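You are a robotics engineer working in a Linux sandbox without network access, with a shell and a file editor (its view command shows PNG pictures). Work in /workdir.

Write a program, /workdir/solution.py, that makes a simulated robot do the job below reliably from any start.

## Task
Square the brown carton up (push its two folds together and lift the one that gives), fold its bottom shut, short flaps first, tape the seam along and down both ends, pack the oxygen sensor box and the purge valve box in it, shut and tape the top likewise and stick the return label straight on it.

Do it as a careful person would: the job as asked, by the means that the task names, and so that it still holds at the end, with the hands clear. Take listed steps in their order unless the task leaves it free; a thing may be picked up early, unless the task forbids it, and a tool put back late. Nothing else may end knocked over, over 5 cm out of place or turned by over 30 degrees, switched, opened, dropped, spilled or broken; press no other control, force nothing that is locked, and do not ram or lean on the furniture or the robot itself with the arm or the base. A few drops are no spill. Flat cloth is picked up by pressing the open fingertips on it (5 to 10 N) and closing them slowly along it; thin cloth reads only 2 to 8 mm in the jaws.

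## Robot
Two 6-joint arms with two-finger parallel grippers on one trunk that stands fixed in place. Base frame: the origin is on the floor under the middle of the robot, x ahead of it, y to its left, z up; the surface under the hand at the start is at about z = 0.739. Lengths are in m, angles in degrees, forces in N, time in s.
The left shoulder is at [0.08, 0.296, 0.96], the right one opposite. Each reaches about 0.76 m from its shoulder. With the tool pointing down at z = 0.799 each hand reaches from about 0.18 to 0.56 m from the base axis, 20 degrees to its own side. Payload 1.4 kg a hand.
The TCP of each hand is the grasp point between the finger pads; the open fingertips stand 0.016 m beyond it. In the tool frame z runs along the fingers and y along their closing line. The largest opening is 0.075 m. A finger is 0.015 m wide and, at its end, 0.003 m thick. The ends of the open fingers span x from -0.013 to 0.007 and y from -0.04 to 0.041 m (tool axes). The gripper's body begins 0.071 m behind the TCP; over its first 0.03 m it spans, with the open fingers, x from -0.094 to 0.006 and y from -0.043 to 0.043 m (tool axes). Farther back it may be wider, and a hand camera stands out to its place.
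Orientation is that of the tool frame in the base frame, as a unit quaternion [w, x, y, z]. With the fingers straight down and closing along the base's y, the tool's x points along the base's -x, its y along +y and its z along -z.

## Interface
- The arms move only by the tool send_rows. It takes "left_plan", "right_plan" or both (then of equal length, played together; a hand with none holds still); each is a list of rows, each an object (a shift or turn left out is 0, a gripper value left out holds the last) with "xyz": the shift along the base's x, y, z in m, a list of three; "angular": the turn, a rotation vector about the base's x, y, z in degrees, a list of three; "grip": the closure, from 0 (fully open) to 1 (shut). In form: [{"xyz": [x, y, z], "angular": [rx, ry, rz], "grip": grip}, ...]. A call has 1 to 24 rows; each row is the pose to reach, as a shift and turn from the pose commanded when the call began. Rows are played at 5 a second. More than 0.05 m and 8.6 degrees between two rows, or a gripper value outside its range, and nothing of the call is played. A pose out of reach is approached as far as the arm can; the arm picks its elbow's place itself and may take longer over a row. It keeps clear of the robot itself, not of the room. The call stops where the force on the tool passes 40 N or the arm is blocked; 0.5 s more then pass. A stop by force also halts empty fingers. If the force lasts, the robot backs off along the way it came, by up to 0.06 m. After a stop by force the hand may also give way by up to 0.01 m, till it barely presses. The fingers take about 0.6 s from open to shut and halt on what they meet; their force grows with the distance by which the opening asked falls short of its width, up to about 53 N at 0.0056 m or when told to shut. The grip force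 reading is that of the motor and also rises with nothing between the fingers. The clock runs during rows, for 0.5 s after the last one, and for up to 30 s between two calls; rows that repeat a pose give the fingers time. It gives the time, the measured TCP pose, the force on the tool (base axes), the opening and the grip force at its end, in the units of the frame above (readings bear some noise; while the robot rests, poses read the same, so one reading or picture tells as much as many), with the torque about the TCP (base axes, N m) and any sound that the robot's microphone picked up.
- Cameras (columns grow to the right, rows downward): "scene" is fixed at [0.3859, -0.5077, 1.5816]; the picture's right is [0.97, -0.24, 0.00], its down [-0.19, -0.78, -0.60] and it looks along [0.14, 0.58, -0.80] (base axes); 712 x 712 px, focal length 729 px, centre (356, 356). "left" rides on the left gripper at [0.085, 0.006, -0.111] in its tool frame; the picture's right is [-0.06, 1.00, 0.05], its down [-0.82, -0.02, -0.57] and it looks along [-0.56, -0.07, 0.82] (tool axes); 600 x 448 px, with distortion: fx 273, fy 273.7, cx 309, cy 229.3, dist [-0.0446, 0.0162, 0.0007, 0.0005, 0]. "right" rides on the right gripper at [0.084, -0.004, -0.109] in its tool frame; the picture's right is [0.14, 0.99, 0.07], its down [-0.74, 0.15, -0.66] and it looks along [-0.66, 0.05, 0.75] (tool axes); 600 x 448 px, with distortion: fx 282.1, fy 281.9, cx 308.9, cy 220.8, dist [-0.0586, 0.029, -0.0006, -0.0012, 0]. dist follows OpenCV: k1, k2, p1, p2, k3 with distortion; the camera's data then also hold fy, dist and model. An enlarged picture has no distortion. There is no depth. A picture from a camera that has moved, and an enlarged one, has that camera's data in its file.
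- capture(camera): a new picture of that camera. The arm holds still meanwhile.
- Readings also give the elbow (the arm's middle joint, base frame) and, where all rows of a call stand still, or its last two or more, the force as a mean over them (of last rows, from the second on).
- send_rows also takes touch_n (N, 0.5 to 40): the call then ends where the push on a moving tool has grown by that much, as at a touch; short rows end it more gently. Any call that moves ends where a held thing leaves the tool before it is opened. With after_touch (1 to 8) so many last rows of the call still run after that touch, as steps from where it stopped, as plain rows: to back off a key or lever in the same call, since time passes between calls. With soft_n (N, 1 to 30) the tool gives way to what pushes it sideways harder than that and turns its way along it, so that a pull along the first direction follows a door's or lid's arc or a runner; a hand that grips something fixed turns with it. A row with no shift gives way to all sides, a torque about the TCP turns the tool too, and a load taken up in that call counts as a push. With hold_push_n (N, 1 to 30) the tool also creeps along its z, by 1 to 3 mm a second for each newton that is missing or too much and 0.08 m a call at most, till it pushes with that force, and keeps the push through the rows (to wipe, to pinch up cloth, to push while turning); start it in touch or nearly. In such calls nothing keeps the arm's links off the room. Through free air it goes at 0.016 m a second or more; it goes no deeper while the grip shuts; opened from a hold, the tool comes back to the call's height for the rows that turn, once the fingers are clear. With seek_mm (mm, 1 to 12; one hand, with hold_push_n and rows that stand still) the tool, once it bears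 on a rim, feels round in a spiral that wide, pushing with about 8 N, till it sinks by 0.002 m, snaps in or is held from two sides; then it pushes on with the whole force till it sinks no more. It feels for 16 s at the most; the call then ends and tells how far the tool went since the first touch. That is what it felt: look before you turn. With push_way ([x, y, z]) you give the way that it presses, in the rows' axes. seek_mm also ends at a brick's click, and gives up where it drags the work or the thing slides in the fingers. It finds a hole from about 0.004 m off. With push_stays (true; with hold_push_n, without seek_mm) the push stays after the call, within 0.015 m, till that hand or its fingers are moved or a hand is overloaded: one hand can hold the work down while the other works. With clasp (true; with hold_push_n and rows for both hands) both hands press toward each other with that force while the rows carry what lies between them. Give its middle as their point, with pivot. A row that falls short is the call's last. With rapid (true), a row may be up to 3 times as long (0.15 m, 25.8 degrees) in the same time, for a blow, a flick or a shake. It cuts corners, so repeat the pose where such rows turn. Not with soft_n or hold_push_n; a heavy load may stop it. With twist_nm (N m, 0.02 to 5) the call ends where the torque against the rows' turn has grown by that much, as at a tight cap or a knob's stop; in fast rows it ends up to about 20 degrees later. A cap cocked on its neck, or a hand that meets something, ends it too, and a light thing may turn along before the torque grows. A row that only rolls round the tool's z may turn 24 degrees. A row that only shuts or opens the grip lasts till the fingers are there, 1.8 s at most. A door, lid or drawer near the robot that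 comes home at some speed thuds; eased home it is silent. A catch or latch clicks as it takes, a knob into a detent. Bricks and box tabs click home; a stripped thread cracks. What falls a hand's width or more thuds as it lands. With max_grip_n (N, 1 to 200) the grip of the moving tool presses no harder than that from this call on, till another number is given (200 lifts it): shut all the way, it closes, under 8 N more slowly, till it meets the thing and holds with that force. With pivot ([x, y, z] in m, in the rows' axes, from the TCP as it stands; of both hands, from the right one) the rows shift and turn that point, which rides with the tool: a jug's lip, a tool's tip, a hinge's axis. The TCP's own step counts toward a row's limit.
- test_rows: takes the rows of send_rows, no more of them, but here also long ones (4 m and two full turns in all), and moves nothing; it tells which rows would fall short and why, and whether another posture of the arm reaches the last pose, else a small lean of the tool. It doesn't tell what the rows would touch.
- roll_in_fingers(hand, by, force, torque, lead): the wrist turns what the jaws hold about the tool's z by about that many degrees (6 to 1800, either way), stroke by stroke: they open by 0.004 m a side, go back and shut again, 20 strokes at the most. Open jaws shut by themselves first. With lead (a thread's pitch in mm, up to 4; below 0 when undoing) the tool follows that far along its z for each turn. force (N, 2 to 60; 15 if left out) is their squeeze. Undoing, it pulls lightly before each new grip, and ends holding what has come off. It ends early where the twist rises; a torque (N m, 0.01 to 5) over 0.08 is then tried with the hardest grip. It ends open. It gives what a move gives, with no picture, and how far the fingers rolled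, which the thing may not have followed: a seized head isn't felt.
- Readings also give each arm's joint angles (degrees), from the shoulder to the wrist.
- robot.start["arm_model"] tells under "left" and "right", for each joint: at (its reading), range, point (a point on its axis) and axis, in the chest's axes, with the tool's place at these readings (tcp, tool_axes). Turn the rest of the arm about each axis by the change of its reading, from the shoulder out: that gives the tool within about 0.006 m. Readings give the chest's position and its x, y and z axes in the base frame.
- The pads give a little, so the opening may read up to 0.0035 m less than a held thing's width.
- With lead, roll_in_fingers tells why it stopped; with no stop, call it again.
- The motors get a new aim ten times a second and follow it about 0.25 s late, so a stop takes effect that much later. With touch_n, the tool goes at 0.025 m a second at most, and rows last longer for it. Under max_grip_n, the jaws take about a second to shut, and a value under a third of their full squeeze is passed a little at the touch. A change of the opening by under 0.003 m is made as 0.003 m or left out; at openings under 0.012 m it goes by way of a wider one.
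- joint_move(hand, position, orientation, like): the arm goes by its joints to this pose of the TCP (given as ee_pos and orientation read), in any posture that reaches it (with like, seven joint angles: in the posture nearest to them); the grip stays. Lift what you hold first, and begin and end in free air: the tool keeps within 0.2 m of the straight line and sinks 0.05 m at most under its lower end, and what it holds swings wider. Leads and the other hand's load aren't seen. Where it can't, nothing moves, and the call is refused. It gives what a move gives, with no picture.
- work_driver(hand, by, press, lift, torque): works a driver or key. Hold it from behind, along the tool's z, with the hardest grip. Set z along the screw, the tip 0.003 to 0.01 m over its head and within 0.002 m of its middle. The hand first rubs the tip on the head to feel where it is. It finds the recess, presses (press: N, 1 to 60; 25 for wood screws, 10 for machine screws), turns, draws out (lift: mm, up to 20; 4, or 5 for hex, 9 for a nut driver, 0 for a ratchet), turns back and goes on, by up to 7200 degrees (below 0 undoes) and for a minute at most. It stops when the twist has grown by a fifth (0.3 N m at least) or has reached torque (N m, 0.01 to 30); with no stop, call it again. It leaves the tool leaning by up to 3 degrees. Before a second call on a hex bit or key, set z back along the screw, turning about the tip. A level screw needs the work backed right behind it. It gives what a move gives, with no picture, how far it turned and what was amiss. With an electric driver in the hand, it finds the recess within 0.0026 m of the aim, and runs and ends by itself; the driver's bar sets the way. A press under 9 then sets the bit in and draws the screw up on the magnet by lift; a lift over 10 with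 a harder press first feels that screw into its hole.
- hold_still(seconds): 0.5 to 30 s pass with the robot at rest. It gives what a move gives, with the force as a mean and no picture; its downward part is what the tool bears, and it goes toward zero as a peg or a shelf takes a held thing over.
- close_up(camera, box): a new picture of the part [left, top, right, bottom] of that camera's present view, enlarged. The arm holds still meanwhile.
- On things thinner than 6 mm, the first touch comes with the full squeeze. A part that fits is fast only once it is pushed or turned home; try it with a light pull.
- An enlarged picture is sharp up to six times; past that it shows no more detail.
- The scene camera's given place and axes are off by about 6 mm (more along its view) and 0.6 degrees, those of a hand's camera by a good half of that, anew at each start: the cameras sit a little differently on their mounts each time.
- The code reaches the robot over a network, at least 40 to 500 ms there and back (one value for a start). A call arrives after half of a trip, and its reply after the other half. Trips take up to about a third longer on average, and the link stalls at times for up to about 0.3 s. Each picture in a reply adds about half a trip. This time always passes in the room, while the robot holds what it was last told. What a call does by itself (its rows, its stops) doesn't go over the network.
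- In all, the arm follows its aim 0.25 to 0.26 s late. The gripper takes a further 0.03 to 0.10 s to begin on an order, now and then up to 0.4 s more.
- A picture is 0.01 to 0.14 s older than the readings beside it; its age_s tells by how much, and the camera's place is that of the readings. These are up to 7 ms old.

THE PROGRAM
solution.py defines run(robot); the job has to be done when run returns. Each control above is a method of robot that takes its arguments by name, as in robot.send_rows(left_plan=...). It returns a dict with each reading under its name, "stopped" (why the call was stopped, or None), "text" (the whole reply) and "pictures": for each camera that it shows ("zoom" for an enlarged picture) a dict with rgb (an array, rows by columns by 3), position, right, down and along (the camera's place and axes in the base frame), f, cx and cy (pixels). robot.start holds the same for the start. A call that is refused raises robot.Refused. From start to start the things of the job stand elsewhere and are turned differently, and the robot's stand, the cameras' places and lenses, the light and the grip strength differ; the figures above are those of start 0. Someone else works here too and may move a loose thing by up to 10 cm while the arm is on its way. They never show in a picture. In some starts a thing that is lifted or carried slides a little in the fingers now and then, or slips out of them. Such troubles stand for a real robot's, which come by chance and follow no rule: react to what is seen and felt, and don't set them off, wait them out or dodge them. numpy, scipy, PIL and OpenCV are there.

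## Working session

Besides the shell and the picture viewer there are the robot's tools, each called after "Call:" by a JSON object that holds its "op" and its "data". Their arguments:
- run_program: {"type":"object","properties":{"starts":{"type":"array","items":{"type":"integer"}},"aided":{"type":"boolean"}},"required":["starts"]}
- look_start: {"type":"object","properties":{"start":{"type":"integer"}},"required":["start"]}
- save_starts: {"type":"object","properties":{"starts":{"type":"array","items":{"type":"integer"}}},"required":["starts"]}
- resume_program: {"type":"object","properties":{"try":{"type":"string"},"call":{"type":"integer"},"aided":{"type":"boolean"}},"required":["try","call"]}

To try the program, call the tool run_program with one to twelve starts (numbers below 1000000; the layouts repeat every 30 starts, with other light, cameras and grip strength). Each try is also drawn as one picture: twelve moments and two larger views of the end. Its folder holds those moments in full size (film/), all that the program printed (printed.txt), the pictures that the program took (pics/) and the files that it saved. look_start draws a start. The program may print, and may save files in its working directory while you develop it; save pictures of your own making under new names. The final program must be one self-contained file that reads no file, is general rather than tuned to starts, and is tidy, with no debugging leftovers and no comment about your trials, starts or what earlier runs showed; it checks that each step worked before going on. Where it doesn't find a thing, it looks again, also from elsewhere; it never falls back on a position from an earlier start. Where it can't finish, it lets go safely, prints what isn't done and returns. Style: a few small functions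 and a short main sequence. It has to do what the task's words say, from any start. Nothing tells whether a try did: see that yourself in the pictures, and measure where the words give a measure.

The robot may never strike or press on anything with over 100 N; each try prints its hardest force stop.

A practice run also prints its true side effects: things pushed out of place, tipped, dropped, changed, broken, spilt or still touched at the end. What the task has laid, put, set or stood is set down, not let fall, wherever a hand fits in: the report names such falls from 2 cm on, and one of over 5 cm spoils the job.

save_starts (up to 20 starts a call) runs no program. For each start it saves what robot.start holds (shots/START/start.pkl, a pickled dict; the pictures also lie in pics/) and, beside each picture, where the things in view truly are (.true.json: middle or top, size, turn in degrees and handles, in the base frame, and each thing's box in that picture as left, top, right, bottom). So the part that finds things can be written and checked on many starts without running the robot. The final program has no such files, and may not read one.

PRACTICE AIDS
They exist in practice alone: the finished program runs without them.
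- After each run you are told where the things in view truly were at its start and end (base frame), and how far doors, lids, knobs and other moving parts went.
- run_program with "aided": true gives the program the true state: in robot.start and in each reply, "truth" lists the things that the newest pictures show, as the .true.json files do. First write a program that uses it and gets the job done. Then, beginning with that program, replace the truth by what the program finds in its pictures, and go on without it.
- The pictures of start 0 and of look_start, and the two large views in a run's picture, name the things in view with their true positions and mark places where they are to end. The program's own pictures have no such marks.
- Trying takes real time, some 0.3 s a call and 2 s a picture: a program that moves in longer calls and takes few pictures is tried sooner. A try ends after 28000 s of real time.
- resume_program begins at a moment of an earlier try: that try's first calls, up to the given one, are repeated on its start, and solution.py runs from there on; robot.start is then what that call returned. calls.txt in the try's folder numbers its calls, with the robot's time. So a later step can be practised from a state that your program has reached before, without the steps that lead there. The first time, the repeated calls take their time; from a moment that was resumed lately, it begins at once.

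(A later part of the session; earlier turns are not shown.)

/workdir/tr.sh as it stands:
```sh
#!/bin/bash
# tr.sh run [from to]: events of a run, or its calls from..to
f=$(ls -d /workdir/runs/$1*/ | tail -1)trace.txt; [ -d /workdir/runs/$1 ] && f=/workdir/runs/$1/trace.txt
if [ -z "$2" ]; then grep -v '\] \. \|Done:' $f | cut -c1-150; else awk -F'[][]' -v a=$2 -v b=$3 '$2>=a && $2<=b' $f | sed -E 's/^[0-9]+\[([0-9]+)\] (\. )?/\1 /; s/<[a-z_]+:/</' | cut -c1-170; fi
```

Call:
{"op": "run_program", "data": {"starts": [30,47,60,37,41,32,38,44], "aided": true}}

```text
start 30: the program ran to its end; ended at 1389 s after 595 calls; force stops 0; side effects: none; picture: runs/137_start30/film.png
truly, at the start (base frame, m): brown carton middle [0.465, -0.003, 0.741], turned -92.0 degrees; oxygen sensor box middle [0.473, 0.309, 0.757], turned 55.0 degrees; brown carton inside top [0.42, -0.001, 0.827], turned -92.0 degrees; purge valve box middle [0.351, 0.18, 0.76], turned -25.0 degrees; return label middle [0.58, 0.249, 0.814], turned -88.0 degrees; brown carton front bottom flap middle [0.371, 0.001, 0.741], turned to 0.0 degrees (shut 90.0, open 0.0); brown carton left bottom flap middle [0.376, 0.036, 0.748], turned to 0.0 degrees (shut 90.0, open 0.0); brown carton back bottom flap middle [0.364, -0.168, 0.751], turned to 0.0 degrees (shut 90.0, open 0.0); brown carton right bottom flap middle [0.366, -0.204, 0.744], turned to -0.0 degrees (shut 90.0, open 0.0); brown carton left wall middle [0.466, 0.033, 0.748], turned to 2.0 degrees (shut 90.0, open 0.0); brown carton back wall middle [0.458, -0.172, 0.751], turned to 178.0 degrees (shut 90.0, open 0.0); brown carton right wall middle [0.456, -0.208, 0.744], turned to 2.0 degrees (shut 90.0,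 open 0.0); brown carton left top flap middle [0.556, 0.029, 0.748], turned to 0.0 degrees (shut 90.0, open 0.0); brown carton front top flap middle [0.558, -0.006, 0.741], turned to 0.0 degrees (shut 90.0, open 0.0); label feeder middle [0.606, 0.25, 0.776], turned -88.0 degrees; brown carton back top flap middle [0.551, -0.176, 0.751], turned to 0.0 degrees (shut 90.0, open 0.0)
truly, at the end (base frame, m): brown carton middle [0.506, -0.042, 0.791], turned -62.0 degrees; return label middle [0.47, -0.07, 0.844], turned -151.0 degrees; brown carton right top flap middle [0.467, -0.156, 0.836], turned to 93.5 degrees (shut 90.0, open 0.0); brown carton back top flap middle [0.394, -0.109, 0.842], turned to 90.2 degrees (shut 90.0, open 0.0); brown carton back wall middle [0.356, -0.129, 0.791], turned to 92.2 degrees (shut 90.0, open 0.0); brown carton right wall middle [0.488, -0.193, 0.791], turned to 87.8 degrees (shut 90.0, open 0.0); red tape gun middle [0.544, -0.429, 0.768], turned 33.0 degrees; label feeder middle [0.606, 0.25, 0.776], turned -88.0 degrees; brown carton front top flap middle [0.468, -0.062, 0.842], turned to 90.4 degrees (shut 90.0, open 0.0); brown carton left wall middle [0.374, 0.022, 0.791], turned to 87.8 degrees (shut 90.0, open 0.0); brown carton left top flap middle [0.395, -0.015, 0.833], turned to 96.3 degrees (shut 90.0, open 0.0)
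truly, parts that move: brown carton front bottom flap turns from 90 (shut) to 0 (open) degrees: 0 at the start, -2.8 to 90.4 on the way, 90 at the end; brown carton left bottom flap turns from 90 (shut) to 0 (open) degrees: 0 at the start, -0.1 to 159.5 on the way, 90.5 at the end; brown carton back bottom flap turns from 90 (shut) to 0 (open) degrees: 0 at the start, -4.7 to 90.4 on the way, 90 at the end; brown carton right bottom flap turns from 90 (shut) to 0 (open) degrees: -0 at the start, -0 to 156.4 on the way, 89.7 at the end; brown carton left wall turns from 90 (shut) to 0 (open) degrees: 2 at the start, 2 to 135 on the way, 87.8 at the end; brown carton back wall turns from 90 (shut) to 0 (open) degrees: 178 at the start, 45 to 178 on the way, 92.2 at the end; brown carton right wall turns from 90 (shut) to 0 (open) degrees: 2 at the start, 2 to 135 on the way, 87.8 at the end; brown carton left top flap turns from 90 (shut) to 0 (open) degrees: 0 at the start, -0.6 to 160.7 on the way, 96.3 at the end
calls 595 1548 s real

start 47: the program ran to its end; ended at 1582 s after 596 calls; force stops 0; side effects: none; picture: runs/137_start47/film.png
truly, at the start (base frame, m): brown carton middle [0.479, -0.044, 0.752], turned -67.0 degrees; oxygen sensor box middle [0.46, 0.179, 0.767], turned -119.0 degrees; brown carton inside top [0.438, -0.061, 0.838], turned -67.0 degrees; purge valve box middle [0.343, 0.233, 0.77], turned -115.0 degrees; return label middle [0.583, 0.189, 0.825], turned -91.0 degrees; brown carton left bottom flap middle [0.382, -0.046, 0.759], turned to 0.0 degrees (shut 90.0, open 0.0); brown carton front bottom flap middle [0.392, -0.08, 0.752], turned to 0.0 degrees (shut 90.0, open 0.0); brown carton back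 bottom flap middle [0.458, -0.236, 0.761], turned to 0.0 degrees (shut 90.0, open 0.0); brown carton left wall middle [0.465, -0.011, 0.759], turned to 2.0 degrees (shut 90.0, open 0.0); brown carton back wall middle [0.544, -0.2, 0.761], turned to 178.0 degrees (shut 90.0, open 0.0); brown carton left top flap middle [0.548, 0.024, 0.759], turned to 0.0 degrees (shut 90.0, open 0.0); brown carton front top flap middle [0.565, -0.007, 0.752], turned to 0.0 degrees (shut 90.0, open 0.0); brown carton back top flap middle [0.631, -0.164, 0.761], turned to 0.0 degrees (shut 90.0, open 0.0)
truly, at the end (base frame, m): brown carton middle [0.488, -0.029, 0.802], turned -55.0 degrees; return label middle [0.457, -0.058, 0.855], turned -145.0 degrees; brown carton back top flap middle [0.384, -0.108, 0.853], turned to 90.3 degrees (shut 90.0, open 0.0); brown carton right top flap middle [0.462, -0.147, 0.845], turned to 95.1 degrees (shut 90.0, open 0.0); brown carton back wall middle [0.349, -0.133, 0.802], turned to 92.3 degrees (shut 90.0, open 0.0); brown carton right wall middle [0.487, -0.181, 0.802], turned to 87.7 degrees (shut 90.0, open 0.0); brown carton front top flap middle [0.452, -0.053, 0.853], turned to 90.3 degrees (shut 90.0, open 0.0); brown carton left top flap middle [0.375, -0.015, 0.847], turned to 92.7 degrees (shut 90.0, open 0.0); red tape gun middle [0.621, -0.479, 0.779], turned 31.0 degrees; label feeder middle [0.609, 0.189, 0.787], turned -91.0 degrees; brown carton left wall middle [0.349, 0.019, 0.802], turned to 87.7 degrees (shut 90.0, open 0.0)
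truly, parts that move: brown carton left bottom flap turns from 90 (shut) to 0 (open) degrees: 0 at the start, -0.6 to 157.3 on the way, 90.7 at the end; brown carton front bottom flap turns from 90 (shut) to 0 (open) degrees: 0 at the start, -2.9 to 90.4 on the way, 90 at the end; brown carton back bottom flap turns from 90 (shut) to 0 (open) degrees: 0 at the start, -4.2 to 90.4 on the way, 90 at the end; brown carton left wall turns from 90 (shut) to 0 (open) degrees: 2 at the start, 2 to 135 on the way, 87.7 at the end; brown carton back wall turns from 90 (shut) to 0 (open) degrees: 178 at the start, 45 to 178 on the way, 92.3 at the end; brown carton left top flap turns from 90 (shut) to 0 (open) degrees: 0 at the start, -0.5 to 152.8 on the way, 92.7 at the end; brown carton front top flap turns from 90 (shut) to 0 (open) degrees: 0 at the start, -51.1 to 90.4 on the way, 90.3 at the end; brown carton back top flap turns from 90 (shut) to 0 (open) degrees: 0 at the start, -51.4 to 90.4 on the way, 90.3 at the end
calls 596 1726 s real

start 60: the program ran to its end; ended at 1532 s after 584 calls; force stops 0; side effects: none; picture: runs/137_start60/film.png
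truly, at the start (base frame, m): brown carton middle [0.465, -0.003, 0.741], turned -92.0 degrees; oxygen sensor box middle [0.473, 0.309, 0.757], turned 55.0 degrees; brown carton inside top [0.42, -0.001, 0.827], turned -92.0 degrees; purge valve box middle [0.351, 0.18, 0.76], turned -25.0 degrees; return label middle [0.58, 0.249, 0.814], turned -88.0 degrees; brown carton back bottom flap middle [0.364, -0.168, 0.751], turned to 0.0 degrees (shut 90.0, open 0.0); brown carton front bottom flap middle [0.371, 0.001, 0.741], turned to 0.0 degrees (shut 90.0, open 0.0); brown carton left bottom flap middle [0.376, 0.036, 0.748], turned to 0.0 degrees (shut 90.0, open 0.0); brown carton right bottom flap middle [0.366, -0.204, 0.744], turned to -0.0 degrees (shut 90.0, open 0.0); brown carton back wall middle [0.458, -0.172, 0.751], turned to 178.0 degrees (shut 90.0, open 0.0); brown carton left wall middle [0.466, 0.033, 0.748], turned to 2.0 degrees (shut 90.0, open 0.0); brown carton right wall middle [0.456, -0.208, 0.744], turned to 2.0 degrees (shut 90.0, open 0.0); brown carton back top flap middle [0.551, -0.176, 0.751], turned to 0.0 degrees (shut 90.0, open 0.0); brown carton front top flap middle [0.558, -0.006, 0.741], turned to 0.0 degrees (shut 90.0, open 0.0); brown carton left top flap middle [0.556, 0.029, 0.748], turned to 0.0 degrees (shut 90.0, open 0.0); label feeder middle [0.606, 0.25, 0.776], turned -88.0 degrees
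truly, at the end (base frame, m): brown carton middle [0.48, -0.045, 0.791], turned -56.0 degrees; return label middle [0.447, -0.073, 0.844], turned -146.0 degrees; brown carton right top flap middle [0.452, -0.16, 0.834], turned to 94.9 degrees (shut 90.0, open 0.0); brown carton back top flap middle [0.373, -0.119, 0.842], turned to 90.4 degrees (shut 90.0, open 0.0); brown carton back wall middle [0.337, -0.143, 0.791], turned to 90.8 degrees (shut 90.0, open 0.0); brown carton right wall middle [0.476, -0.195, 0.791], turned to 89.2 degrees (shut 90.0, open 0.0); red tape gun middle [0.531, -0.439, 0.768], turned 33.0 degrees; brown carton front top flap middle [0.444, -0.069, 0.842], turned to 90.6 degrees (shut 90.0, open 0.0); label feeder middle [0.606, 0.25, 0.776], turned -88.0 degrees; brown carton left top flap middle [0.365, -0.027, 0.833], turned to 97.2 degrees (shut 90.0, open 0.0)
truly, parts that move: brown carton back bottom flap turns from 90 (shut) to 0 (open) degrees: 0 at the start, -4.6 to 90.6 on the way, 90 at the end; brown carton front bottom flap turns from 90 (shut) to 0 (open) degrees: 0 at the start, -2.4 to 90.6 on the way, 90 at the end; brown carton left bottom flap turns from 90 (shut) to 0 (open) degrees: 0 at the start, -0.3 to 159.7 on the way, 92.1 at the end; brown carton right bottom flap turns from 90 (shut) to 0 (open) degrees: -0 at the start, -0 to 156.8 on the way, 90.3 at the end; brown carton back wall turns from 90 (shut) to 0 (open) degrees: 178 at the start, 45 to 178 on the way, 90.8 at the end; brown carton left wall turns from 90 (shut) to 0 (open) degrees: 2 at the start, 2 to 135 on the way, 89.2 at the end; brown carton right wall turns from 90 (shut) to 0 (open) degrees: 2 at the start, 2 to 135 on the way, 89.2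 at the end; brown carton back top flap turns from 90 (shut) to 0 (open) degrees: 0 at the start, -50.5 to 90.5 on the way, 90.4 at the end
calls 584 1679 s real

start 37: the program ran to its end; ended at 1426 s after 604 calls; force stops 0; side effects: none; picture: runs/137_start37/film.png
truly, at the start (base frame, m): brown carton middle [0.489, -0.193, 0.751], turned -66.0 degrees; oxygen sensor box middle [0.453, 0.028, 0.768], turned 77.0 degrees; brown carton inside top [0.448, -0.211, 0.838], turned -66.0 degrees; purge valve box middle [0.466, 0.194, 0.771], turned -139.0 degrees; return label middle [0.629, 0.07, 0.825], turned -112.0 degrees; brown carton left bottom flap middle [0.392, -0.198, 0.758], turned to 0.0 degrees (shut 90.0, open 0.0); brown carton front bottom flap middle [0.403, -0.232, 0.751], turned to 0.0 degrees (shut 90.0, open 0.0); brown carton left wall middle [0.474, -0.161, 0.758], turned to 2.0 degrees (shut 90.0, open 0.0); brown carton left top flap middle [0.556, -0.124, 0.758], turned to 0.0 degrees (shut 90.0, open 0.0); brown carton front top flap middle [0.574, -0.155, 0.751], turned to 0.0 degrees (shut 90.0, open 0.0); brown carton back bottom flap middle [0.473, -0.387, 0.761], turned to 0.0 degrees (shut 90.0, open 0.0); brown carton back wall middle [0.558, -0.348, 0.761], turned to 178.0 degrees (shut 90.0, open 0.0); brown carton right bottom flap middle [0.491, -0.417, 0.754], turned to -0.0 degrees (shut 90.0, open 0.0)
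truly, at the end (base frame, m): brown carton middle [0.482, -0.013, 0.802], turned -53.0 degrees; return label middle [0.451, -0.041, 0.854], turned -143.0 degrees; brown carton right top flap middle [0.461, -0.13, 0.846], turned to 93.1 degrees (shut 90.0, open 0.0); brown carton back top flap middle [0.38, -0.094, 0.852], turned to 90.3 degrees (shut 90.0, open 0.0); brown carton back wall middle [0.346, -0.12, 0.802], turned to 91.3 degrees (shut 90.0, open 0.0); brown carton right wall middle [0.488, -0.164, 0.802], turned to 88.7 degrees (shut 90.0, open 0.0); brown carton front top flap middle [0.448, -0.039, 0.852], turned to 90.5 degrees (shut 90.0, open 0.0); brown carton left top flap middle [0.367, -0.003, 0.844], turned to 96.7 degrees (shut 90.0, open 0.0); red tape gun middle [0.594, -0.556, 0.778], turned -15.0 degrees; brown carton left wall middle [0.34, 0.031, 0.802], turned to 88.7 degrees (shut 90.0, open 0.0)
truly, parts that move: brown carton left bottom flap turns from 90 (shut) to 0 (open) degrees: 0 at the start, -0.5 to 159 on the way, 91.2 at the end; brown carton front bottom flap turns from 90 (shut) to 0 (open) degrees: 0 at the start, -0.9 to 90.5 on the way, 90 at the end; brown carton left wall turns from 90 (shut) to 0 (open) degrees: 2 at the start, 2 to 135 on the way, 88.7 at the end; brown carton left top flap turns from 90 (shut) to 0 (open) degrees: 0 at the start, -0.7 to 161.7 on the way, 96.7 at the end; brown carton front top flap turns from 90 (shut) to 0 (open) degrees: 0 at the start, -53.2 to 90.5 on the way, 90.5 at the end; brown carton back bottom flap turns from 90 (shut) to 0 (open) degrees: 0 at the start, -3.7 to 90.5 on the way, 90 at the end; brown carton back wall turns from 90 (shut) to 0 (open) degrees: 178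 at the start, 45 to 178 on the way, 91.3 at the end; brown carton right bottom flap turns from 90 (shut) to 0 (open) degrees: -0 at the start, -0.1 to 157.3 on the way, 90.2 at the end
calls 604 1615 s real

start 41: the program ran to its end; ended at 1699 s after 673 calls; force stops 0; side effects: none; picture: runs/137_start41/film.png
truly, at the start (base frame, m): brown carton middle [0.537, -0.267, 0.742], turned -120.0 degrees; oxygen sensor box middle [0.442, 0.027, 0.758], turned -111.0 degrees; brown carton inside top [0.499, -0.245, 0.829], turned -120.0 degrees; purge valve box middle [0.577, 0.016, 0.761], turned -10.0 degrees; return label middle [0.705, -0.026, 0.815], turned -104.0 degrees; brown carton back bottom flap middle [0.371, -0.367, 0.752], turned to 0.0 degrees (shut 90.0, open 0.0); brown carton front bottom flap middle [0.456, -0.22, 0.742], turned to 0.0 degrees (shut 90.0, open 0.0); brown carton left bottom flap middle [0.477, -0.192, 0.749], turned to 0.0 degrees (shut 90.0, open 0.0); brown carton back wall middle [0.452, -0.414, 0.752], turned to 178.0 degrees (shut 90.0, open 0.0); brown carton left wall middle [0.555, -0.237, 0.749], turned to 2.0 degrees (shut 90.0, open 0.0); brown carton back top flap middle [0.533, -0.462, 0.752], turned to 0.0 degrees (shut 90.0, open 0.0); brown carton front top flap middle [0.618, -0.315, 0.742], turned to 0.0 degrees (shut 90.0, open 0.0); brown carton left top flap middle [0.633, -0.282, 0.749], turned to 0.0 degrees (shut 90.0, open 0.0)
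truly, at the end (base frame, m): brown carton middle [0.518, -0.031, 0.793], turned -53.0 degrees; return label middle [0.485, -0.065, 0.845], turned -143.0 degrees; brown carton back top flap middle [0.417, -0.114, 0.843], turned to 90.3 degrees (shut 90.0, open 0.0); brown carton back wall middle [0.382, -0.14, 0.793], turned to 92.0 degrees (shut 90.0, open 0.0); brown carton right top flap middle [0.496, -0.15, 0.836], turned to 94.0 degrees (shut 90.0, open 0.0); brown carton right wall middle [0.523, -0.183, 0.793], turned to 88.0 degrees (shut 90.0, open 0.0); brown carton front top flap middle [0.483, -0.057, 0.843], turned to 90.4 degrees (shut 90.0, open 0.0); red tape gun middle [0.456, -0.661, 0.769], turned -56.0 degrees; brown carton left top flap middle [0.404, -0.022, 0.837], turned to 93.6 degrees (shut 90.0, open 0.0)
truly, parts that move: brown carton back bottom flap turns from 90 (shut) to 0 (open) degrees: 0 at the start, -4 to 90.4 on the way, 90 at the end; brown carton front bottom flap turns from 90 (shut) to 0 (open) degrees: 0 at the start, -1.1 to 90.4 on the way, 90 at the end; brown carton left bottom flap turns from 90 (shut) to 0 (open) degrees: 0 at the start, 0 to 159.6 on the way, 90.8 at the end; brown carton back wall turns from 90 (shut) to 0 (open) degrees: 178 at the start, 45 to 178 on the way, 92 at the end; brown carton left wall turns from 90 (shut) to 0 (open) degrees: 2 at the start, 2 to 135 on the way, 88 at the end; brown carton back top flap turns from 90 (shut) to 0 (open) degrees: 0 at the start, -51.5 to 90.4 on the way, 90.3 at the end; brown carton front top flap turns from 90 (shut) to 0 (open) degrees: 0 at the start, -51.5 to 90.4 on the way, 90.4 at the end; brown carton left top flap turns from 90 (shut) to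 0 (open) degrees: 0 at the start, 0 to 156.1 on the way, 93.6 at the end
7[358] Trouble: out of reach
7[391] Trouble: out of reach
calls 673 1834 s real

start 32: the program ran to its end; ended at 1417 s after 607 calls; force stops 0; side effects: none; picture: runs/137_start32/film.png
truly, at the start (base frame, m): brown carton middle [0.426, -0.158, 0.732], turned -49.0 degrees; oxygen sensor box middle [0.313, 0.187, 0.749], turned -132.0 degrees; brown carton inside top [0.392, -0.187, 0.819], turned -49.0 degrees; purge valve box middle [0.474, 0.08, 0.752], turned 61.0 degrees; return label middle [0.586, 0.07, 0.806], turned -68.0 degrees; brown carton left bottom flap middle [0.335, -0.19, 0.739], turned to 0.0 degrees (shut 90.0, open 0.0); brown carton front bottom flap middle [0.355, -0.219, 0.732], turned to 0.0 degrees (shut 90.0, open 0.0); brown carton left wall middle [0.403, -0.131, 0.739], turned to 2.0 degrees (shut 90.0, open 0.0); brown carton left top flap middle [0.471, -0.072, 0.739], turned to 0.0 degrees (shut 90.0, open 0.0); brown carton front top flap middle [0.497, -0.096, 0.732], turned to 0.0 degrees (shut 90.0, open 0.0); brown carton back bottom flap middle [0.466, -0.348, 0.742], turned to 0.0 degrees (shut 90.0, open 0.0); brown carton back wall middle [0.537, -0.286, 0.742], turned to 178.0 degrees (shut 90.0, open 0.0); brown carton right bottom flap middle [0.491, -0.372, 0.735], turned to -0.0 degrees (shut 90.0, open 0.0); brown carton back top flap middle [0.608, -0.225, 0.742], turned to 0.0 degrees (shut 90.0, open 0.0)
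truly, at the end (base frame, m): brown carton middle [0.441, -0.07, 0.783], turned -58.0 degrees; return label middle [0.402, -0.092, 0.835], turned -147.0 degrees; brown carton right top flap middle [0.409, -0.184, 0.827], turned to 93.2 degrees (shut 90.0, open 0.0); brown carton back top flap middle [0.332, -0.141, 0.833], turned to 90.3 degrees (shut 90.0, open 0.0); brown carton right wall middle [0.432, -0.221, 0.783], turned to 88.8 degrees (shut 90.0, open 0.0); brown carton back wall middle [0.295, -0.164, 0.783], turned to 91.2 degrees (shut 90.0, open 0.0); brown carton front top flap middle [0.404, -0.093, 0.833], turned to 90.5 degrees (shut 90.0, open 0.0); red tape gun middle [0.463, -0.597, 0.759], turned 51.0 degrees; brown carton left top flap middle [0.327, -0.049, 0.826], turned to 94.9 degrees (shut 90.0, open 0.0)
truly, parts that move: brown carton left bottom flap turns from 90 (shut) to 0 (open) degrees: 0 at the start, -0.3 to 160.2 on the way, 91.7 at the end; brown carton front bottom flap turns from 90 (shut) to 0 (open) degrees: 0 at the start, -3 to 90.5 on the way, 90 at the end; brown carton left wall turns from 90 (shut) to 0 (open) degrees: 2 at the start, 2 to 135 on the way, 88.8 at the end; brown carton left top flap turns from 90 (shut) to 0 (open) degrees: 0 at the start, -0.7 to 157.3 on the way, 94.9 at the end; brown carton front top flap turns from 90 (shut) to 0 (open) degrees: 0 at the start, -51 to 90.5 on the way, 90.5 at the end; brown carton back bottom flap turns from 90 (shut) to 0 (open) degrees: 0 at the start, -4.5 to 90.6 on the way, 90 at the end; brown carton back wall turns from 90 (shut) to 0 (open) degrees: 178 at the start, 45 to 178 on the way, 91.2 at the end; brown carton right bottom flap turns from 90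 (shut) to 0 (open) degrees: -0 at the start, -0.1 to 155.8 on the way, 89.7 at the end
calls 607 1587 s real

start 38: the program ran to its end; ended at 1489 s after 596 calls; force stops 0; side effects: none; picture: runs/137_start38/film.png
truly, at the start (base frame, m): brown carton middle [0.373, -0.16, 0.745], turned -93.0 degrees; oxygen sensor box middle [0.559, 0.071, 0.762], turned 167.0 degrees; brown carton inside top [0.329, -0.158, 0.831], turned -93.0 degrees; purge valve box middle [0.414, 0.102, 0.765], turned -1.0 degrees; return label middle [0.573, -0.036, 0.818], turned -115.0 degrees; brown carton back bottom flap middle [0.271, -0.325, 0.754], turned to 0.0 degrees (shut 90.0, open 0.0); brown carton front bottom flap middle [0.28, -0.155, 0.745], turned to 0.0 degrees (shut 90.0, open 0.0); brown carton back wall middle [0.364, -0.33, 0.754], turned to 178.0 degrees (shut 90.0, open 0.0); brown carton left bottom flap middle [0.285, -0.12, 0.752], turned to 0.0 degrees (shut 90.0, open 0.0); brown carton left wall middle [0.375, -0.125, 0.752], turned to 2.0 degrees (shut 90.0, open 0.0); brown carton back top flap middle [0.458, -0.335, 0.754], turned to 0.0 degrees (shut 90.0, open 0.0); brown carton front top flap middle [0.467, -0.165, 0.745], turned to 0.0 degrees (shut 90.0, open 0.0); brown carton left top flap middle [0.465, -0.13, 0.752], turned to 0.0 degrees (shut 90.0, open 0.0); label feeder middle [0.597, -0.047, 0.78], turned -115.0 degrees
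truly, at the end (base frame, m): brown carton middle [0.471, -0.058, 0.795], turned -59.0 degrees; return label middle [0.435, -0.085, 0.848], turned -149.0 degrees; brown carton right top flap middle [0.437, -0.174, 0.838], turned to 95.7 degrees (shut 90.0, open 0.0); brown carton back top flap middle [0.362, -0.131, 0.846], turned to 90.3 degrees (shut 90.0, open 0.0); brown carton back wall middle [0.325, -0.153, 0.795], turned to 92.2 degrees (shut 90.0, open 0.0); brown carton right wall middle [0.461, -0.21, 0.795], turned to 87.8 degrees (shut 90.0, open 0.0); red tape gun middle [0.431, -0.657, 0.772], turned 41.0 degrees; brown carton front top flap middle [0.434, -0.081, 0.846], turned to 90.4 degrees (shut 90.0, open 0.0); brown carton left top flap middle [0.359, -0.037, 0.837], turned to 96.3 degrees (shut 90.0, open 0.0)
truly, parts that move: brown carton back bottom flap turns from 90 (shut) to 0 (open) degrees: 0 at the start, -4.5 to 90.4 on the way, 90 at the end; brown carton front bottom flap turns from 90 (shut) to 0 (open) degrees: 0 at the start, -1 to 90.4 on the way, 90 at the end; brown carton back wall turns from 90 (shut) to 0 (open) degrees: 178 at the start, 45 to 178 on the way, 92.2 at the end; brown carton left bottom flap turns from 90 (shut) to 0 (open) degrees: 0 at the start, -0.3 to 161.5 on the way, 92.8 at the end; brown carton left wall turns from 90 (shut) to 0 (open) degrees: 2 at the start, 2 to 135 on the way, 87.8 at the end; brown carton back top flap turns from 90 (shut) to 0 (open) degrees: 0 at the start, -51.7 to 90.4 on the way, 90.3 at the end; brown carton front top flap turns from 90 (shut) to 0 (open) degrees: 0 at the start, -50.9 to 90.4 on the way, 90.4 at the end; brown carton left top flap turns from 90 (shut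) to 0 (open) degrees: 0 at the start, -0.4 to 159.8 on the way, 96.3 at the end
calls 596 1689 s real

start 44: the program ran to its end; ended at 1364 s after 595 calls; force stops 0; side effects: none; picture: runs/137_start44/film.png
truly, at the start (base frame, m): brown carton middle [0.369, -0.229, 0.737], turned -82.0 degrees; oxygen sensor box middle [0.351, -0.006, 0.754], turned -41.0 degrees; brown carton inside top [0.324, -0.235, 0.824], turned -82.0 degrees; purge valve box middle [0.347, 0.118, 0.758], turned -25.0 degrees; return label middle [0.475, 0.109, 0.81], turned -82.0 degrees; brown carton left bottom flap middle [0.275, -0.206, 0.744], turned to 0.0 degrees (shut 90.0, open 0.0); brown carton left wall middle [0.364, -0.194, 0.744], turned to 2.0 degrees (shut 90.0, open 0.0); brown carton front bottom flap middle [0.276, -0.241, 0.737], turned to 0.0 degrees (shut 90.0, open 0.0); brown carton left top flap middle [0.453, -0.182, 0.744], turned to 0.0 degrees (shut 90.0, open 0.0); brown carton front top flap middle [0.462, -0.216, 0.737], turned to 0.0 degrees (shut 90.0, open 0.0); brown carton back wall middle [0.391, -0.397, 0.747], turned to 178.0 degrees (shut 90.0, open 0.0); brown carton back bottom flap middle [0.298, -0.41, 0.747], turned to 0.0 degrees (shut 90.0, open 0.0); brown carton right bottom flap middle [0.307, -0.444, 0.74], turned to -0.0 degrees (shut 90.0, open 0.0); brown carton right wall middle [0.396, -0.432, 0.74], turned to 2.0 degrees (shut 90.0, open 0.0); brown carton back top flap middle [0.484, -0.384, 0.747], turned to 0.0 degrees (shut 90.0, open 0.0); brown carton right top flap middle [0.485, -0.42, 0.74], turned to -0.0 degrees (shut 90.0, open 0.0)
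truly, at the end (base frame, m): brown carton middle [0.481, -0.063, 0.787], turned -59.0 degrees; return label middle [0.445, -0.089, 0.84], turned -148.0 degrees; brown carton right top flap middle [0.448, -0.176, 0.83], turned to 95.7 degrees (shut 90.0, open 0.0); brown carton back top flap middle [0.37, -0.132, 0.838], turned to 90.4 degrees (shut 90.0, open 0.0); brown carton right wall middle [0.471, -0.213, 0.788], turned to 89.4 degrees (shut 90.0, open 0.0); brown carton back wall middle [0.334, -0.155, 0.788], turned to 90.6 degrees (shut 90.0, open 0.0); red tape gun middle [0.448, -0.63, 0.764], turned 54.0 degrees; brown carton front top flap middle [0.444, -0.085, 0.838], turned to 90.6 degrees (shut 90.0, open 0.0); brown carton left top flap middle [0.366, -0.041, 0.829], turned to 96.9 degrees (shut 90.0, open 0.0); label feeder middle [0.501, 0.113, 0.773], turned -82.0 degrees
truly, parts that move: brown carton left bottom flap turns from 90 (shut) to 0 (open) degrees: 0 at the start, 0 to 162.8 on the way, 92.8 at the end; brown carton left wall turns from 90 (shut) to 0 (open) degrees: 2 at the start, 2 to 135 on the way, 89.4 at the end; brown carton front bottom flap turns from 90 (shut) to 0 (open) degrees: 0 at the start, -2.5 to 90.6 on the way, 90 at the end; brown carton left top flap turns from 90 (shut) to 0 (open) degrees: 0 at the start, 0 to 159.8 on the way, 96.9 at the end; brown carton front top flap turns from 90 (shut) to 0 (open) degrees: 0 at the start, -51 to 90.7 on the way, 90.6 at the end; brown carton back wall turns from 90 (shut) to 0 (open) degrees: 178 at the start, 45 to 178 on the way, 90.6 at the end; brown carton back bottom flap turns from 90 (shut) to 0 (open) degrees: 0 at the start, -4.2 to 90.7 on the way, 90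 at the end; brown carton right bottom flap turns from 90 (shut) to 0 (open) degrees: -0 at the start, -0 to 158.7 on the way, 90.6 at the end
calls 595 1555 s real
```

```bash
cd /workdir && for s in 30 47 60 37 41 32 38 44; do echo "== $s"; ./tr.sh 137_start$s | grep '!\|cost way\| 0\.[0-5][0-9] [a-z]* off\|seen 0\.[0-5]' | cut -c1-230; done; grep -h 'STOPPED\|reach' runs/137_start41/trace.txt | grep -v reach_for | cut -c1-400
```

```text
== 30
== 47
10[442] seen 0.58 off 0 1 0, 0 0 0 op 92 fl -27 95 15 93 / 91 fl -28 96 16 88
== 60
== 37
1[38] found gun 0.54 gun off 4 2 -1, 1 tilt 0
== 41
7[358] ! [358] left hand out of reach, approached as far as the arm can row 1 (row 1: the arm can't take that pose from this posture; short by 0.0 m a
7[358] ! Trouble: out of reach
7[362] ! clamp r 0mm 8deg
7[365] ! clamp r 1mm 13deg
7[391] ! [391] left hand out of reach, approached as far as the arm can row 1 (row 1: the arm can't take that pose from this posture; short by 0.0 m a
7[391] ! Trouble: out of reach
7[395] ! clamp r 0mm 8deg
7[396] cost way<withdraw left 0/19  spare 1  1.46
7[398] ! clamp r 1mm 13deg
== 32
1[36] cost way<reach_for right 21/22  spare 1  1.55
12[603] cost way<turn_to right 0/19  spare 1  1.52
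== 38
1[35] cost way<reach_for right 21/22  spare 1  1.54
1[40] cost way<put_gun right 0/9  spare 2  1.16
12[591] cost way<turn_to right 0/12  spare 1  1.43
== 44
7[358] ! [358] left hand out of reach, approached as far as the arm can row 1 (row 1: the arm can't take that pose from this posture; short by 0.0 m and 3.0 degrees)
7[358] ! Trouble: out of reach
7[391] ! [391] left hand out of reach, approached as far as the arm can row 1 (row 1: the arm can't take that pose from this posture; short by 0.0 m and 3.0 degrees)
7[391] ! Trouble: out of reach
```

```bash
cd /workdir && ./tr.sh 137_start41 | grep '^7\[' ; ./tr.sh 137_start41 345 362
```

```text
7[323] STEP packing the purge valve box
7[326] cost plan_crease [-1.2   0.76  0.03] 1.60
7[344] seen 0.86 off 1 -1 1, 0 0 0 op 92 fl -26 0 -26 0 / 91 fl -28 0 -26 0
7[345] cost plan_box_grasp [ 0.29 -9.8  15.2   0.07 -0.51] 8.41
7[345] cost free_place [  0.56   0.3  -62.45] 7.49
7[345] cost plan_box_grasp [ 0.05 -7.6  14.76  0.24 -0.17] 7.65
7[353] found green 0.88 green off 2 -4 0, -0 tilt 0
7[358] ! [358] left hand out of reach, approached as far as the arm can row 1 (row 1: the arm can't take that pose from this posture; short by 0.0 m a
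7[358] ! Trouble: out of reach
7[362] ! clamp r 0mm 8deg
7[365] ! clamp r 1mm 13deg
7[370] seen 0.88 off 1 -1 1, 0 0 0 op 92 fl -26 0 -28 0 / 92 fl -28 0 -26 0
7[371] cost plan_box_grasp [  1.   -10.04  12.83   0.32  -0.59] 8.56
7[371] cost free_place [  0.56   0.3  -62.42] 7.48
7[371] cost plan_box_grasp [ 0.8  -8.22 12.45  0.25 -0.48] 5.77
7[380] found green 0.88 green off 1 -4 -1, -1 tilt 0
7[380] cost plan_box_grasp [ 0.98 -1.15 11.14  0.07  0.67] 7.26
7[385] found green 0.60 green off 0 -3 1, -1 tilt 0
7[391] ! [391] left hand out of reach, approached as far as the arm can row 1 (row 1: the arm can't take that pose from this posture; short by 0.0 m a
7[391] ! Trouble: out of reach
7[395] ! clamp r 0mm 8deg
7[396] cost way<withdraw left 0/19  spare 1  1.46
7[398] ! clamp r 1mm 13deg
7[404] seen 0.89 off 2 -2 1, 0 0 0 op 92 fl -26 0 -28 0 / 92 fl -28 0 -26 0
7[406] cost plan_box_grasp [  1.   -10.98  17.71   0.63  -0.55] 9.78
7[406] cost free_place [  0.56   0.3  -62.24] 7.50
7[406] cost plan_box_grasp [ 0.9  -9.38 16.92  0.38 -0.67] 7.62
7[414] found green 0.88 green off -1 -3 0, 0 tilt 0
7[414] cost plan_box_grasp [  1.    11.2  -13.56  -0.43   0.65] 2.13
7[417] found green 0.84 green off -2 -2 -1, 0 tilt 0
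7[426] cost plan_box_grasp [  0.88 -14.7   -1.24  -0.37  -0.73] 0.78
7[429] found green 0.88 green off 0 1 0, 0 tilt 0
7[441] found green 0.81 green off 0 -2 -1, -0 tilt 0
345 go:142<153 off 1 -1 1, 0 0 0 op 92 fl -26 0 -26 0 | 0 -1 1 F 2 0 0 ; 1 0 1 F 2 0 3 
345 cost plan_box_grasp [ 0.29 -9.8  15.2   0.07 -0.51] 8.41
345 cost free_place [  0.56   0.3  -62.45] 7.49
345 cost plan_box_grasp [ 0.05 -7.6  14.76  0.24 -0.17] 7.65
346 go:142<212 off 1 -1 1, 0 0 0 op 92 fl -26 0 -26 0 | 2 -2 1 F -8 2 1 ; 0 0 0 F 3 0 1 
348 go:142<166 off 1 -1 1, 0 0 0 op 92 fl -26 0 -26 0 | 83 86 106 F 0 0 -1 ; 0 0 0 F 2 0 2 
349 go:142<166 off 1 -1 1, 0 0 0 op 92 fl -26 0 -26 0 | 1 1 2 F 2 0 1 ; 0 0 0 F 2 1 2 
351 go:142<166 off 1 -1 1, 0 0 0 op 92 fl -26 0 -26 0 | -63 -52 13 F -1 0 0 ; 0 0 0 F 2 -1 2 
352 go:142<166 off 1 -1 1, 0 0 0 op 92 fl -26 0 -26 0 | 0 0 -1 F -5 -2 -1 ; 0 0 0 F 1 0 2 
353 found green 0.88 green off 2 -4 0, -0 tilt 0
354 go:142<217 off 1 -1 1, 0 0 0 op 92 fl -26 0 -26 0 | -1 0 0 F -9 1 0 ; 0 0 0 F 3 0 1 
355 reach_for:218<59 off 1 -1 1, 0 0 0 op 92 fl -26 0 -32 0 | 10 -4 20 F 9 0 6 ; 0 0 0 F 3 -1 2 
356 take:224<59 off -4 -4 1, 0 0 0 op 92 fl -26 0 -36 0 | 6 -4 16 F -2 1 5 ; 0 0 0 F 2 0 1 green off -2 -26 -17, -1 tilt 0 
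357 release:232<225 off -4 -4 1, 0 0 0 op 92 fl -26 0 -36 0 | 6 -4 16 F -1 2 6 ; 0 0 0 F 1 -1 1 
358 ! [358] left hand out of reach, approached as far as the arm can row 1 (row 1: the arm can't take that pose from this posture; short by 0.0 m and 3.0 degrees)
358 release:233<225 off -4 -4 1, 0 0 0 op 92 fl -26 0 -36 0 | 6 -5 19 F 6 -1 2 ; 0 0 0 F 1 0 1 
358 ! Trouble: out of reach
359 let_go:35 off -12 -9 1, 0 0 2 op 92 fl -26 0 -48 0 | 0 4 -13 F 8 0 6 ; 0 1 0 F 3 0 3 
360 let_go:43 off -9 -8 5, -2 3 2 op 92 fl -26 0 -41 0 | 4 0 -7 F 7 0 6 ; 0 1 0 F 2 -1 1 
361 let_go:45 off -5 -8 1, 0 0 4 op 92 fl -26 0 -28 0 | -8 6 -17 F 9 -1 1 ; 0 1 0 F 2 0 1 
362 let_go:43 off -5 -8 1, 0 0 4 op 92 fl -26 0 -28 0 | -9 6 -19 F 5 -1 1 ; 0 1 0 F 0 0 0 
362 ! clamp r 0mm 8deg
```

```bash
cd /workdir && cat src/g2_room.py; ./tr.sh 137_start41 | grep '^[0-6]\[\|^8\[\|^11\[' | grep -v seen; ./tr.sh 125_start11 | grep '^[07]\[' | grep -v seen; grep '^11' tmp/w1.txt
```

```text
# ------------------------------------------- looking round and making room

LOOKOUTS = (((-25, 32, 68, 81, 9, 42), (25, 20, 94, 79, 12, 54)),
            ((-45, -22, 131, 25, -18, 99), (13, 8, 53, 80, -35, 106)),
            ((-48, -2, 92, 79, -46, 78), (-36, -2, 134, 29, -52, 51)),
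            ((22, -14, 95, 79, 4, 73), (-44, 22, 112, 42, -54, 33)),
            ((-31, 31, 82, 81, -26, -7), (17, 28, 75, 80, -3, -43)),
            ((3, 8, 133, 11, 51, -89), (20, -12, 72, 80, 50, -101)),
            ((0, 15, 54, 77, 54, -105), (54, -12, 120, 42, 53, -77)),
            ((-25, 0, 100, 80, 0, -10), (-15, 0, 100, 80, 0, 10)))


def survey(arms):
    """Looks at the table from many sides, which also shows the arms' errors, and finds the things on it."""
    views = []
    for postures in LOOKOUTS:
        arms.swing(dict(left=1, right=1), **{hand: tool_pose(hand, vec(*q)) for hand, q in zip(HANDS, postures)})
        views += [View(arms, hand) for hand in HANDS]
    calibration, flat = Calibration(arms, views), [(tube_middle(0), vec((LONG + SHORT) / 2, DEEP / 2 + FLAP, BOARD))]
    rough = locate(views, "brown", flat, pose((0.45, -0.15, 0.74), rot(Z, -90)), 0.4, (-50, 0, 50))[0]
    balance_colours(arms, views, rough)
    front = calibration.level_on(rough)
    bench = Bench(arms, front, table_edges(views, front[2, 3]))
    foot = locate(views, "pale", [(pose(0.03 * X), vec(0.03, 0.215, 0))], bench.edges[0] @ pose((0.42, -0.22, 0)), 0.23, (0,))[0]
    bench.things["leaflet"] = foot @ turned(Y, -60) @ pose((0.15, 0, -0.02)), vec(0.15, 0.22, 0.02)
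    for name, half, hand, height in (("green", BOXES["green"], "left", 0), ("blue", BOXES["blue"], "left", 0),
                                     ("label", LABEL, "left", 2 * FEEDER[2]), ("gun", GUN, "right", 0)):
        bench.things[name] = pose((0.5, 0.35 * SIDE[hand] - 0.2, bench.level + height + half[2])), half
        bench.find(name, hand, views, 0.4)
    bench.things["feeder"] = bench.things["label"][0] @ pose((0.026, 0, -FEEDER[2])), FEEDER
    bench.spots = Spots(bench)
    return bench


def choose_spot(bench, cartons, wish, slack, inset, awkward=lambda frames: 0):
    """Where the carton, in all these shapes, has room and is that far in on the table. `wish` tells where the arms
    work best: distance and bearing from the left arm's foot, and a turn; `slack` how much each of them may differ."""
    points = dots([block for carton in cartons for block in carton.blocks()])
    fixtures = [bench.things[name] for name in ("leaflet", "feeder", "label")]

    def placed(x):
        distance, bearing, turn = np.moveaxis(wish + x * slack, -1, 0)
        return pose(arm_foot("left") * (1, 1, 0) + vec(distance * cosd(bearing), distance * sind(bearing), bench.level), rot(Z, bearing + turn))

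    def cost(x):
        room = gaps(spread_out(placed(x), points), 0, fixtures).min(-1)
        lacks = np.maximum(0, [0.035 - room, inset - bench.inside(placed(x)[:, :3, 3])])
        return np.sum(x ** 2, 1) + np.sum((lacks / 0.015) ** 4, 0) + 5 * awkward(placed(x))

    x = search(cost, (-4, -4, -4), (4, 4, 4), 250)
    return placed(x) @ cartons[0].frame


class Spots:
    """Where the carton is to be for each part of the job, and the room that it takes there."""

    def __init__(self, bench):
        flat = Carton(tube_middle(2))
        tube = Carton(turned(X, -90), 90).at_height(0)
        lying, upright = (Carton(turned(X, tilt), 90, np.repeat((0, 90), 4)).at_height(0) for tilt in (0, -90))
        self.flat = choose_spot(bench, [flat, flat.opened(136)], vec(0.6, -50, -60), vec(0.07, 10, 12), 0.14,
                                lambda front: opening_risk(bench, front))
        self.bottom_up = choose_spot(bench, [tube], vec(0.545, -48, -4.5), vec(0.02, 4, 2), 0.1)
        self.lying = choose_spot(bench, [lying], vec(0.56, -44, -46), vec(0.025, 5, 10), 0.1)
        self.packing = choose_spot(bench, [upright], vec(0.48, -45, -18), vec(0.01, 4, 5), 0.09)
        self.top_up = choose_spot(bench, [upright], vec(0.52, -48, -7.5), vec(0.025, 4, 2), 0.09)
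        self.labelling = choose_spot(bench, [upright], vec(0.52, -48, -7.5), vec(0.04, 6, 10), 0.09,
                                     lambda places: feeder_risk(bench, places))
        self.flat_room = flat.moved(self.flat).opened(136).blocks() + [
            (self.flat @ pose((0.26, -0.03, 0)), vec(0.06, 0.1, 0.1)), flat.bulk(bench.carton.frame), flat.bulk(self.flat)]
        self.room = [tube.bulk(self.bottom_up), lying.bulk(self.lying), upright.bulk(self.packing), upright.bulk(self.top_up)]


def crowding(bench, name, frame, margin, others=True):
    """0 where a thing is well on the table and that far from the carton's room and from the other things."""
    blocks = [block for other, block in bench.things.items() if others and other != name]
    blocks += bench.spots.room + (bench.spots.flat_room if bench.carton.opening < 10 else bench.carton.blocks())
    points = dots([(np.eye(4), bench.things[name][1])])
    balls = GUN_BALLS if name == "gun" else np.c_[points, np.zeros(len(points))]
    room = gaps(spread_out(frame, balls[:, :3]), balls[:, 3], blocks).min(-1)
    return np.sum((np.maximum(0, [margin - room, 0.07 - bench.inside(frame[..., :3, 3])]) / 0.02) ** 2, 0)


def free_place(bench, name, margin, low, high, awkward):
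    """A place for a thing between two bounds for x, y and heading: free, handy and not far from where it is."""
    frame, half = bench.things[name]

    def placed(x):
        return pose(vec(x[..., 0], x[..., 1], bench.level + half[2]), rot(Z, x[..., 2]))

    x = search(lambda x: crowding(bench, name, placed(x), margin) + awkward(placed(x)) + length(x[:, :2] - frame[:2, 3]), low, high)
    return placed(x)
0[24] calibrated [-2.  5. -8.] [0.  0.  0.6]
0[24] found green 0.89 green off 1 -1 3, -0 tilt 0
0[24] found blue 0.88 blue off -1 -1 3, 0 tilt 0
0[24] found label 0.95 label off 1 -1 1, -0 tilt 0
0[24] found gun 0.79 gun off 2 0 0, 0 tilt 0
0[24] cost choose_spot [ 1.62 -0.17 -0.51] 3.16
0[24] cost choose_spot [ 0.58  0.73 -0.03] 1.03
0[24] cost choose_spot [1.57 2.23 0.02] 8.84
0[24] cost choose_spot [ 0.89  0.81 -0.02] 1.66
0[24] cost choose_spot [0.62 0.55 0.02] 0.76
0[24] STEP setting the boxes aside
0[26] found blue 0.82 blue off -1 -1 2, 0 tilt 0
0[35] cost free_place [ 0.56  0.14 45.18] 7.15
0[37] found green 0.86 green off 2 -1 0, -0 tilt 0
1[46] STEP laying the tape gun ready
1[48] found gun 0.81 gun off 11 0 -4, 0 tilt 0
2[56] STEP squaring the carton up
3[100] STEP standing it on its end
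4[117] STEP folding the bottom's short flaps
4[119] cost plan_crease [-0.41  0.41  0.03] 1.20
4[134] cost plan_crease [ 0.39 -0.29 -0.04] 1.55
5[181] STEP shutting and taping the bottom
5[183] cost plan_crease [-0.88  0.94  0.03] 0.88
5[197] cost plan_crease [ 0.77 -0.05 -0.03] 1.24
5[232] found gun 0.89 gun off -1 -1 2, -0 tilt 0
5[246] cost hold_beside_seam [ -0.09   0.07  18.01 -58.34 -42.48] 1.68
6[281] STEP turning the carton over
8[441] STEP packing the oxygen sensor box
8[444] found blue 0.80 blue off 1 1 1, 0 tilt 0
8[456] found blue 0.90 blue off 1 -4 -3, -0 tilt 0
11[611] STEP sticking the label on
11[613] found label 0.87 label off 3 -1 -5, -0 tilt 0
11[657] found label 0.89 label off 3 1 -1, -0 tilt 0
0[24] calibrated [-3.  7. -7.] [0.  0.  0.7]
0[24] found green 0.84 green off 1 -1 2, 0 tilt 0
0[24] found blue 0.91 blue off 1 1 2, 0 tilt 0
0[24] found label 0.93 label off 1 -1 0, 0 tilt 0
0[24] found gun 0.79 gun off 3 0 -1, 0 tilt 0
0[24] cost choose_spot [ 1.62 -0.14 -0.55] 3.14
0[24] cost choose_spot [0.58 0.74 0.01] 1.05
0[24] cost choose_spot [1.59 2.23 0.01] 8.91
0[24] cost choose_spot [0.88 0.84 0.02] 1.69
0[24] STEP setting the boxes aside
0[26] found blue 0.90 blue off 1 0 0, 0 tilt 0
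0[35] cost free_place [  0.56   0.3  -62.6 ] 7.24
0[37] found green 0.88 green off 1 -1 0, -0 tilt 0
7[319] STEP packing the purge valve box
7[322] cost plan_crease [-1.2   0.86  0.03] 1.61
7[342] cost plan_box_grasp [  0.88 -14.7   -1.17  -0.36  -0.71] 0.69
7[342] cost plan_box_grasp [  0.88 -14.7   -1.17  -0.36  -0.71] 0.69
7[344] found green 0.84 green off 0 -1 0, -0 tilt 0
7[357] found green 0.88 green off -1 -2 -1, 0 tilt 0
11 choose_spot 3.2; choose_spot 1.1; choose_spot 9.0; choose_spot 1.7 #0; free_place 7.1 #1 #2 #3 #4; plan_crease [ 0.47 -0.46 -0.04] 1.5 #5 #6 #7; plan_crease [-1.2  0.74 0.03] 1.6; plan_box_grasp [ 0.44 -10.37 15.24  0.04 -0.63] 7.3; free_place 7.6; plan_box_grasp [0.95 3.72 7.92 0.24 0.98] 7.5 #8 #9 #10 #11 #12 30s 489 calls
```

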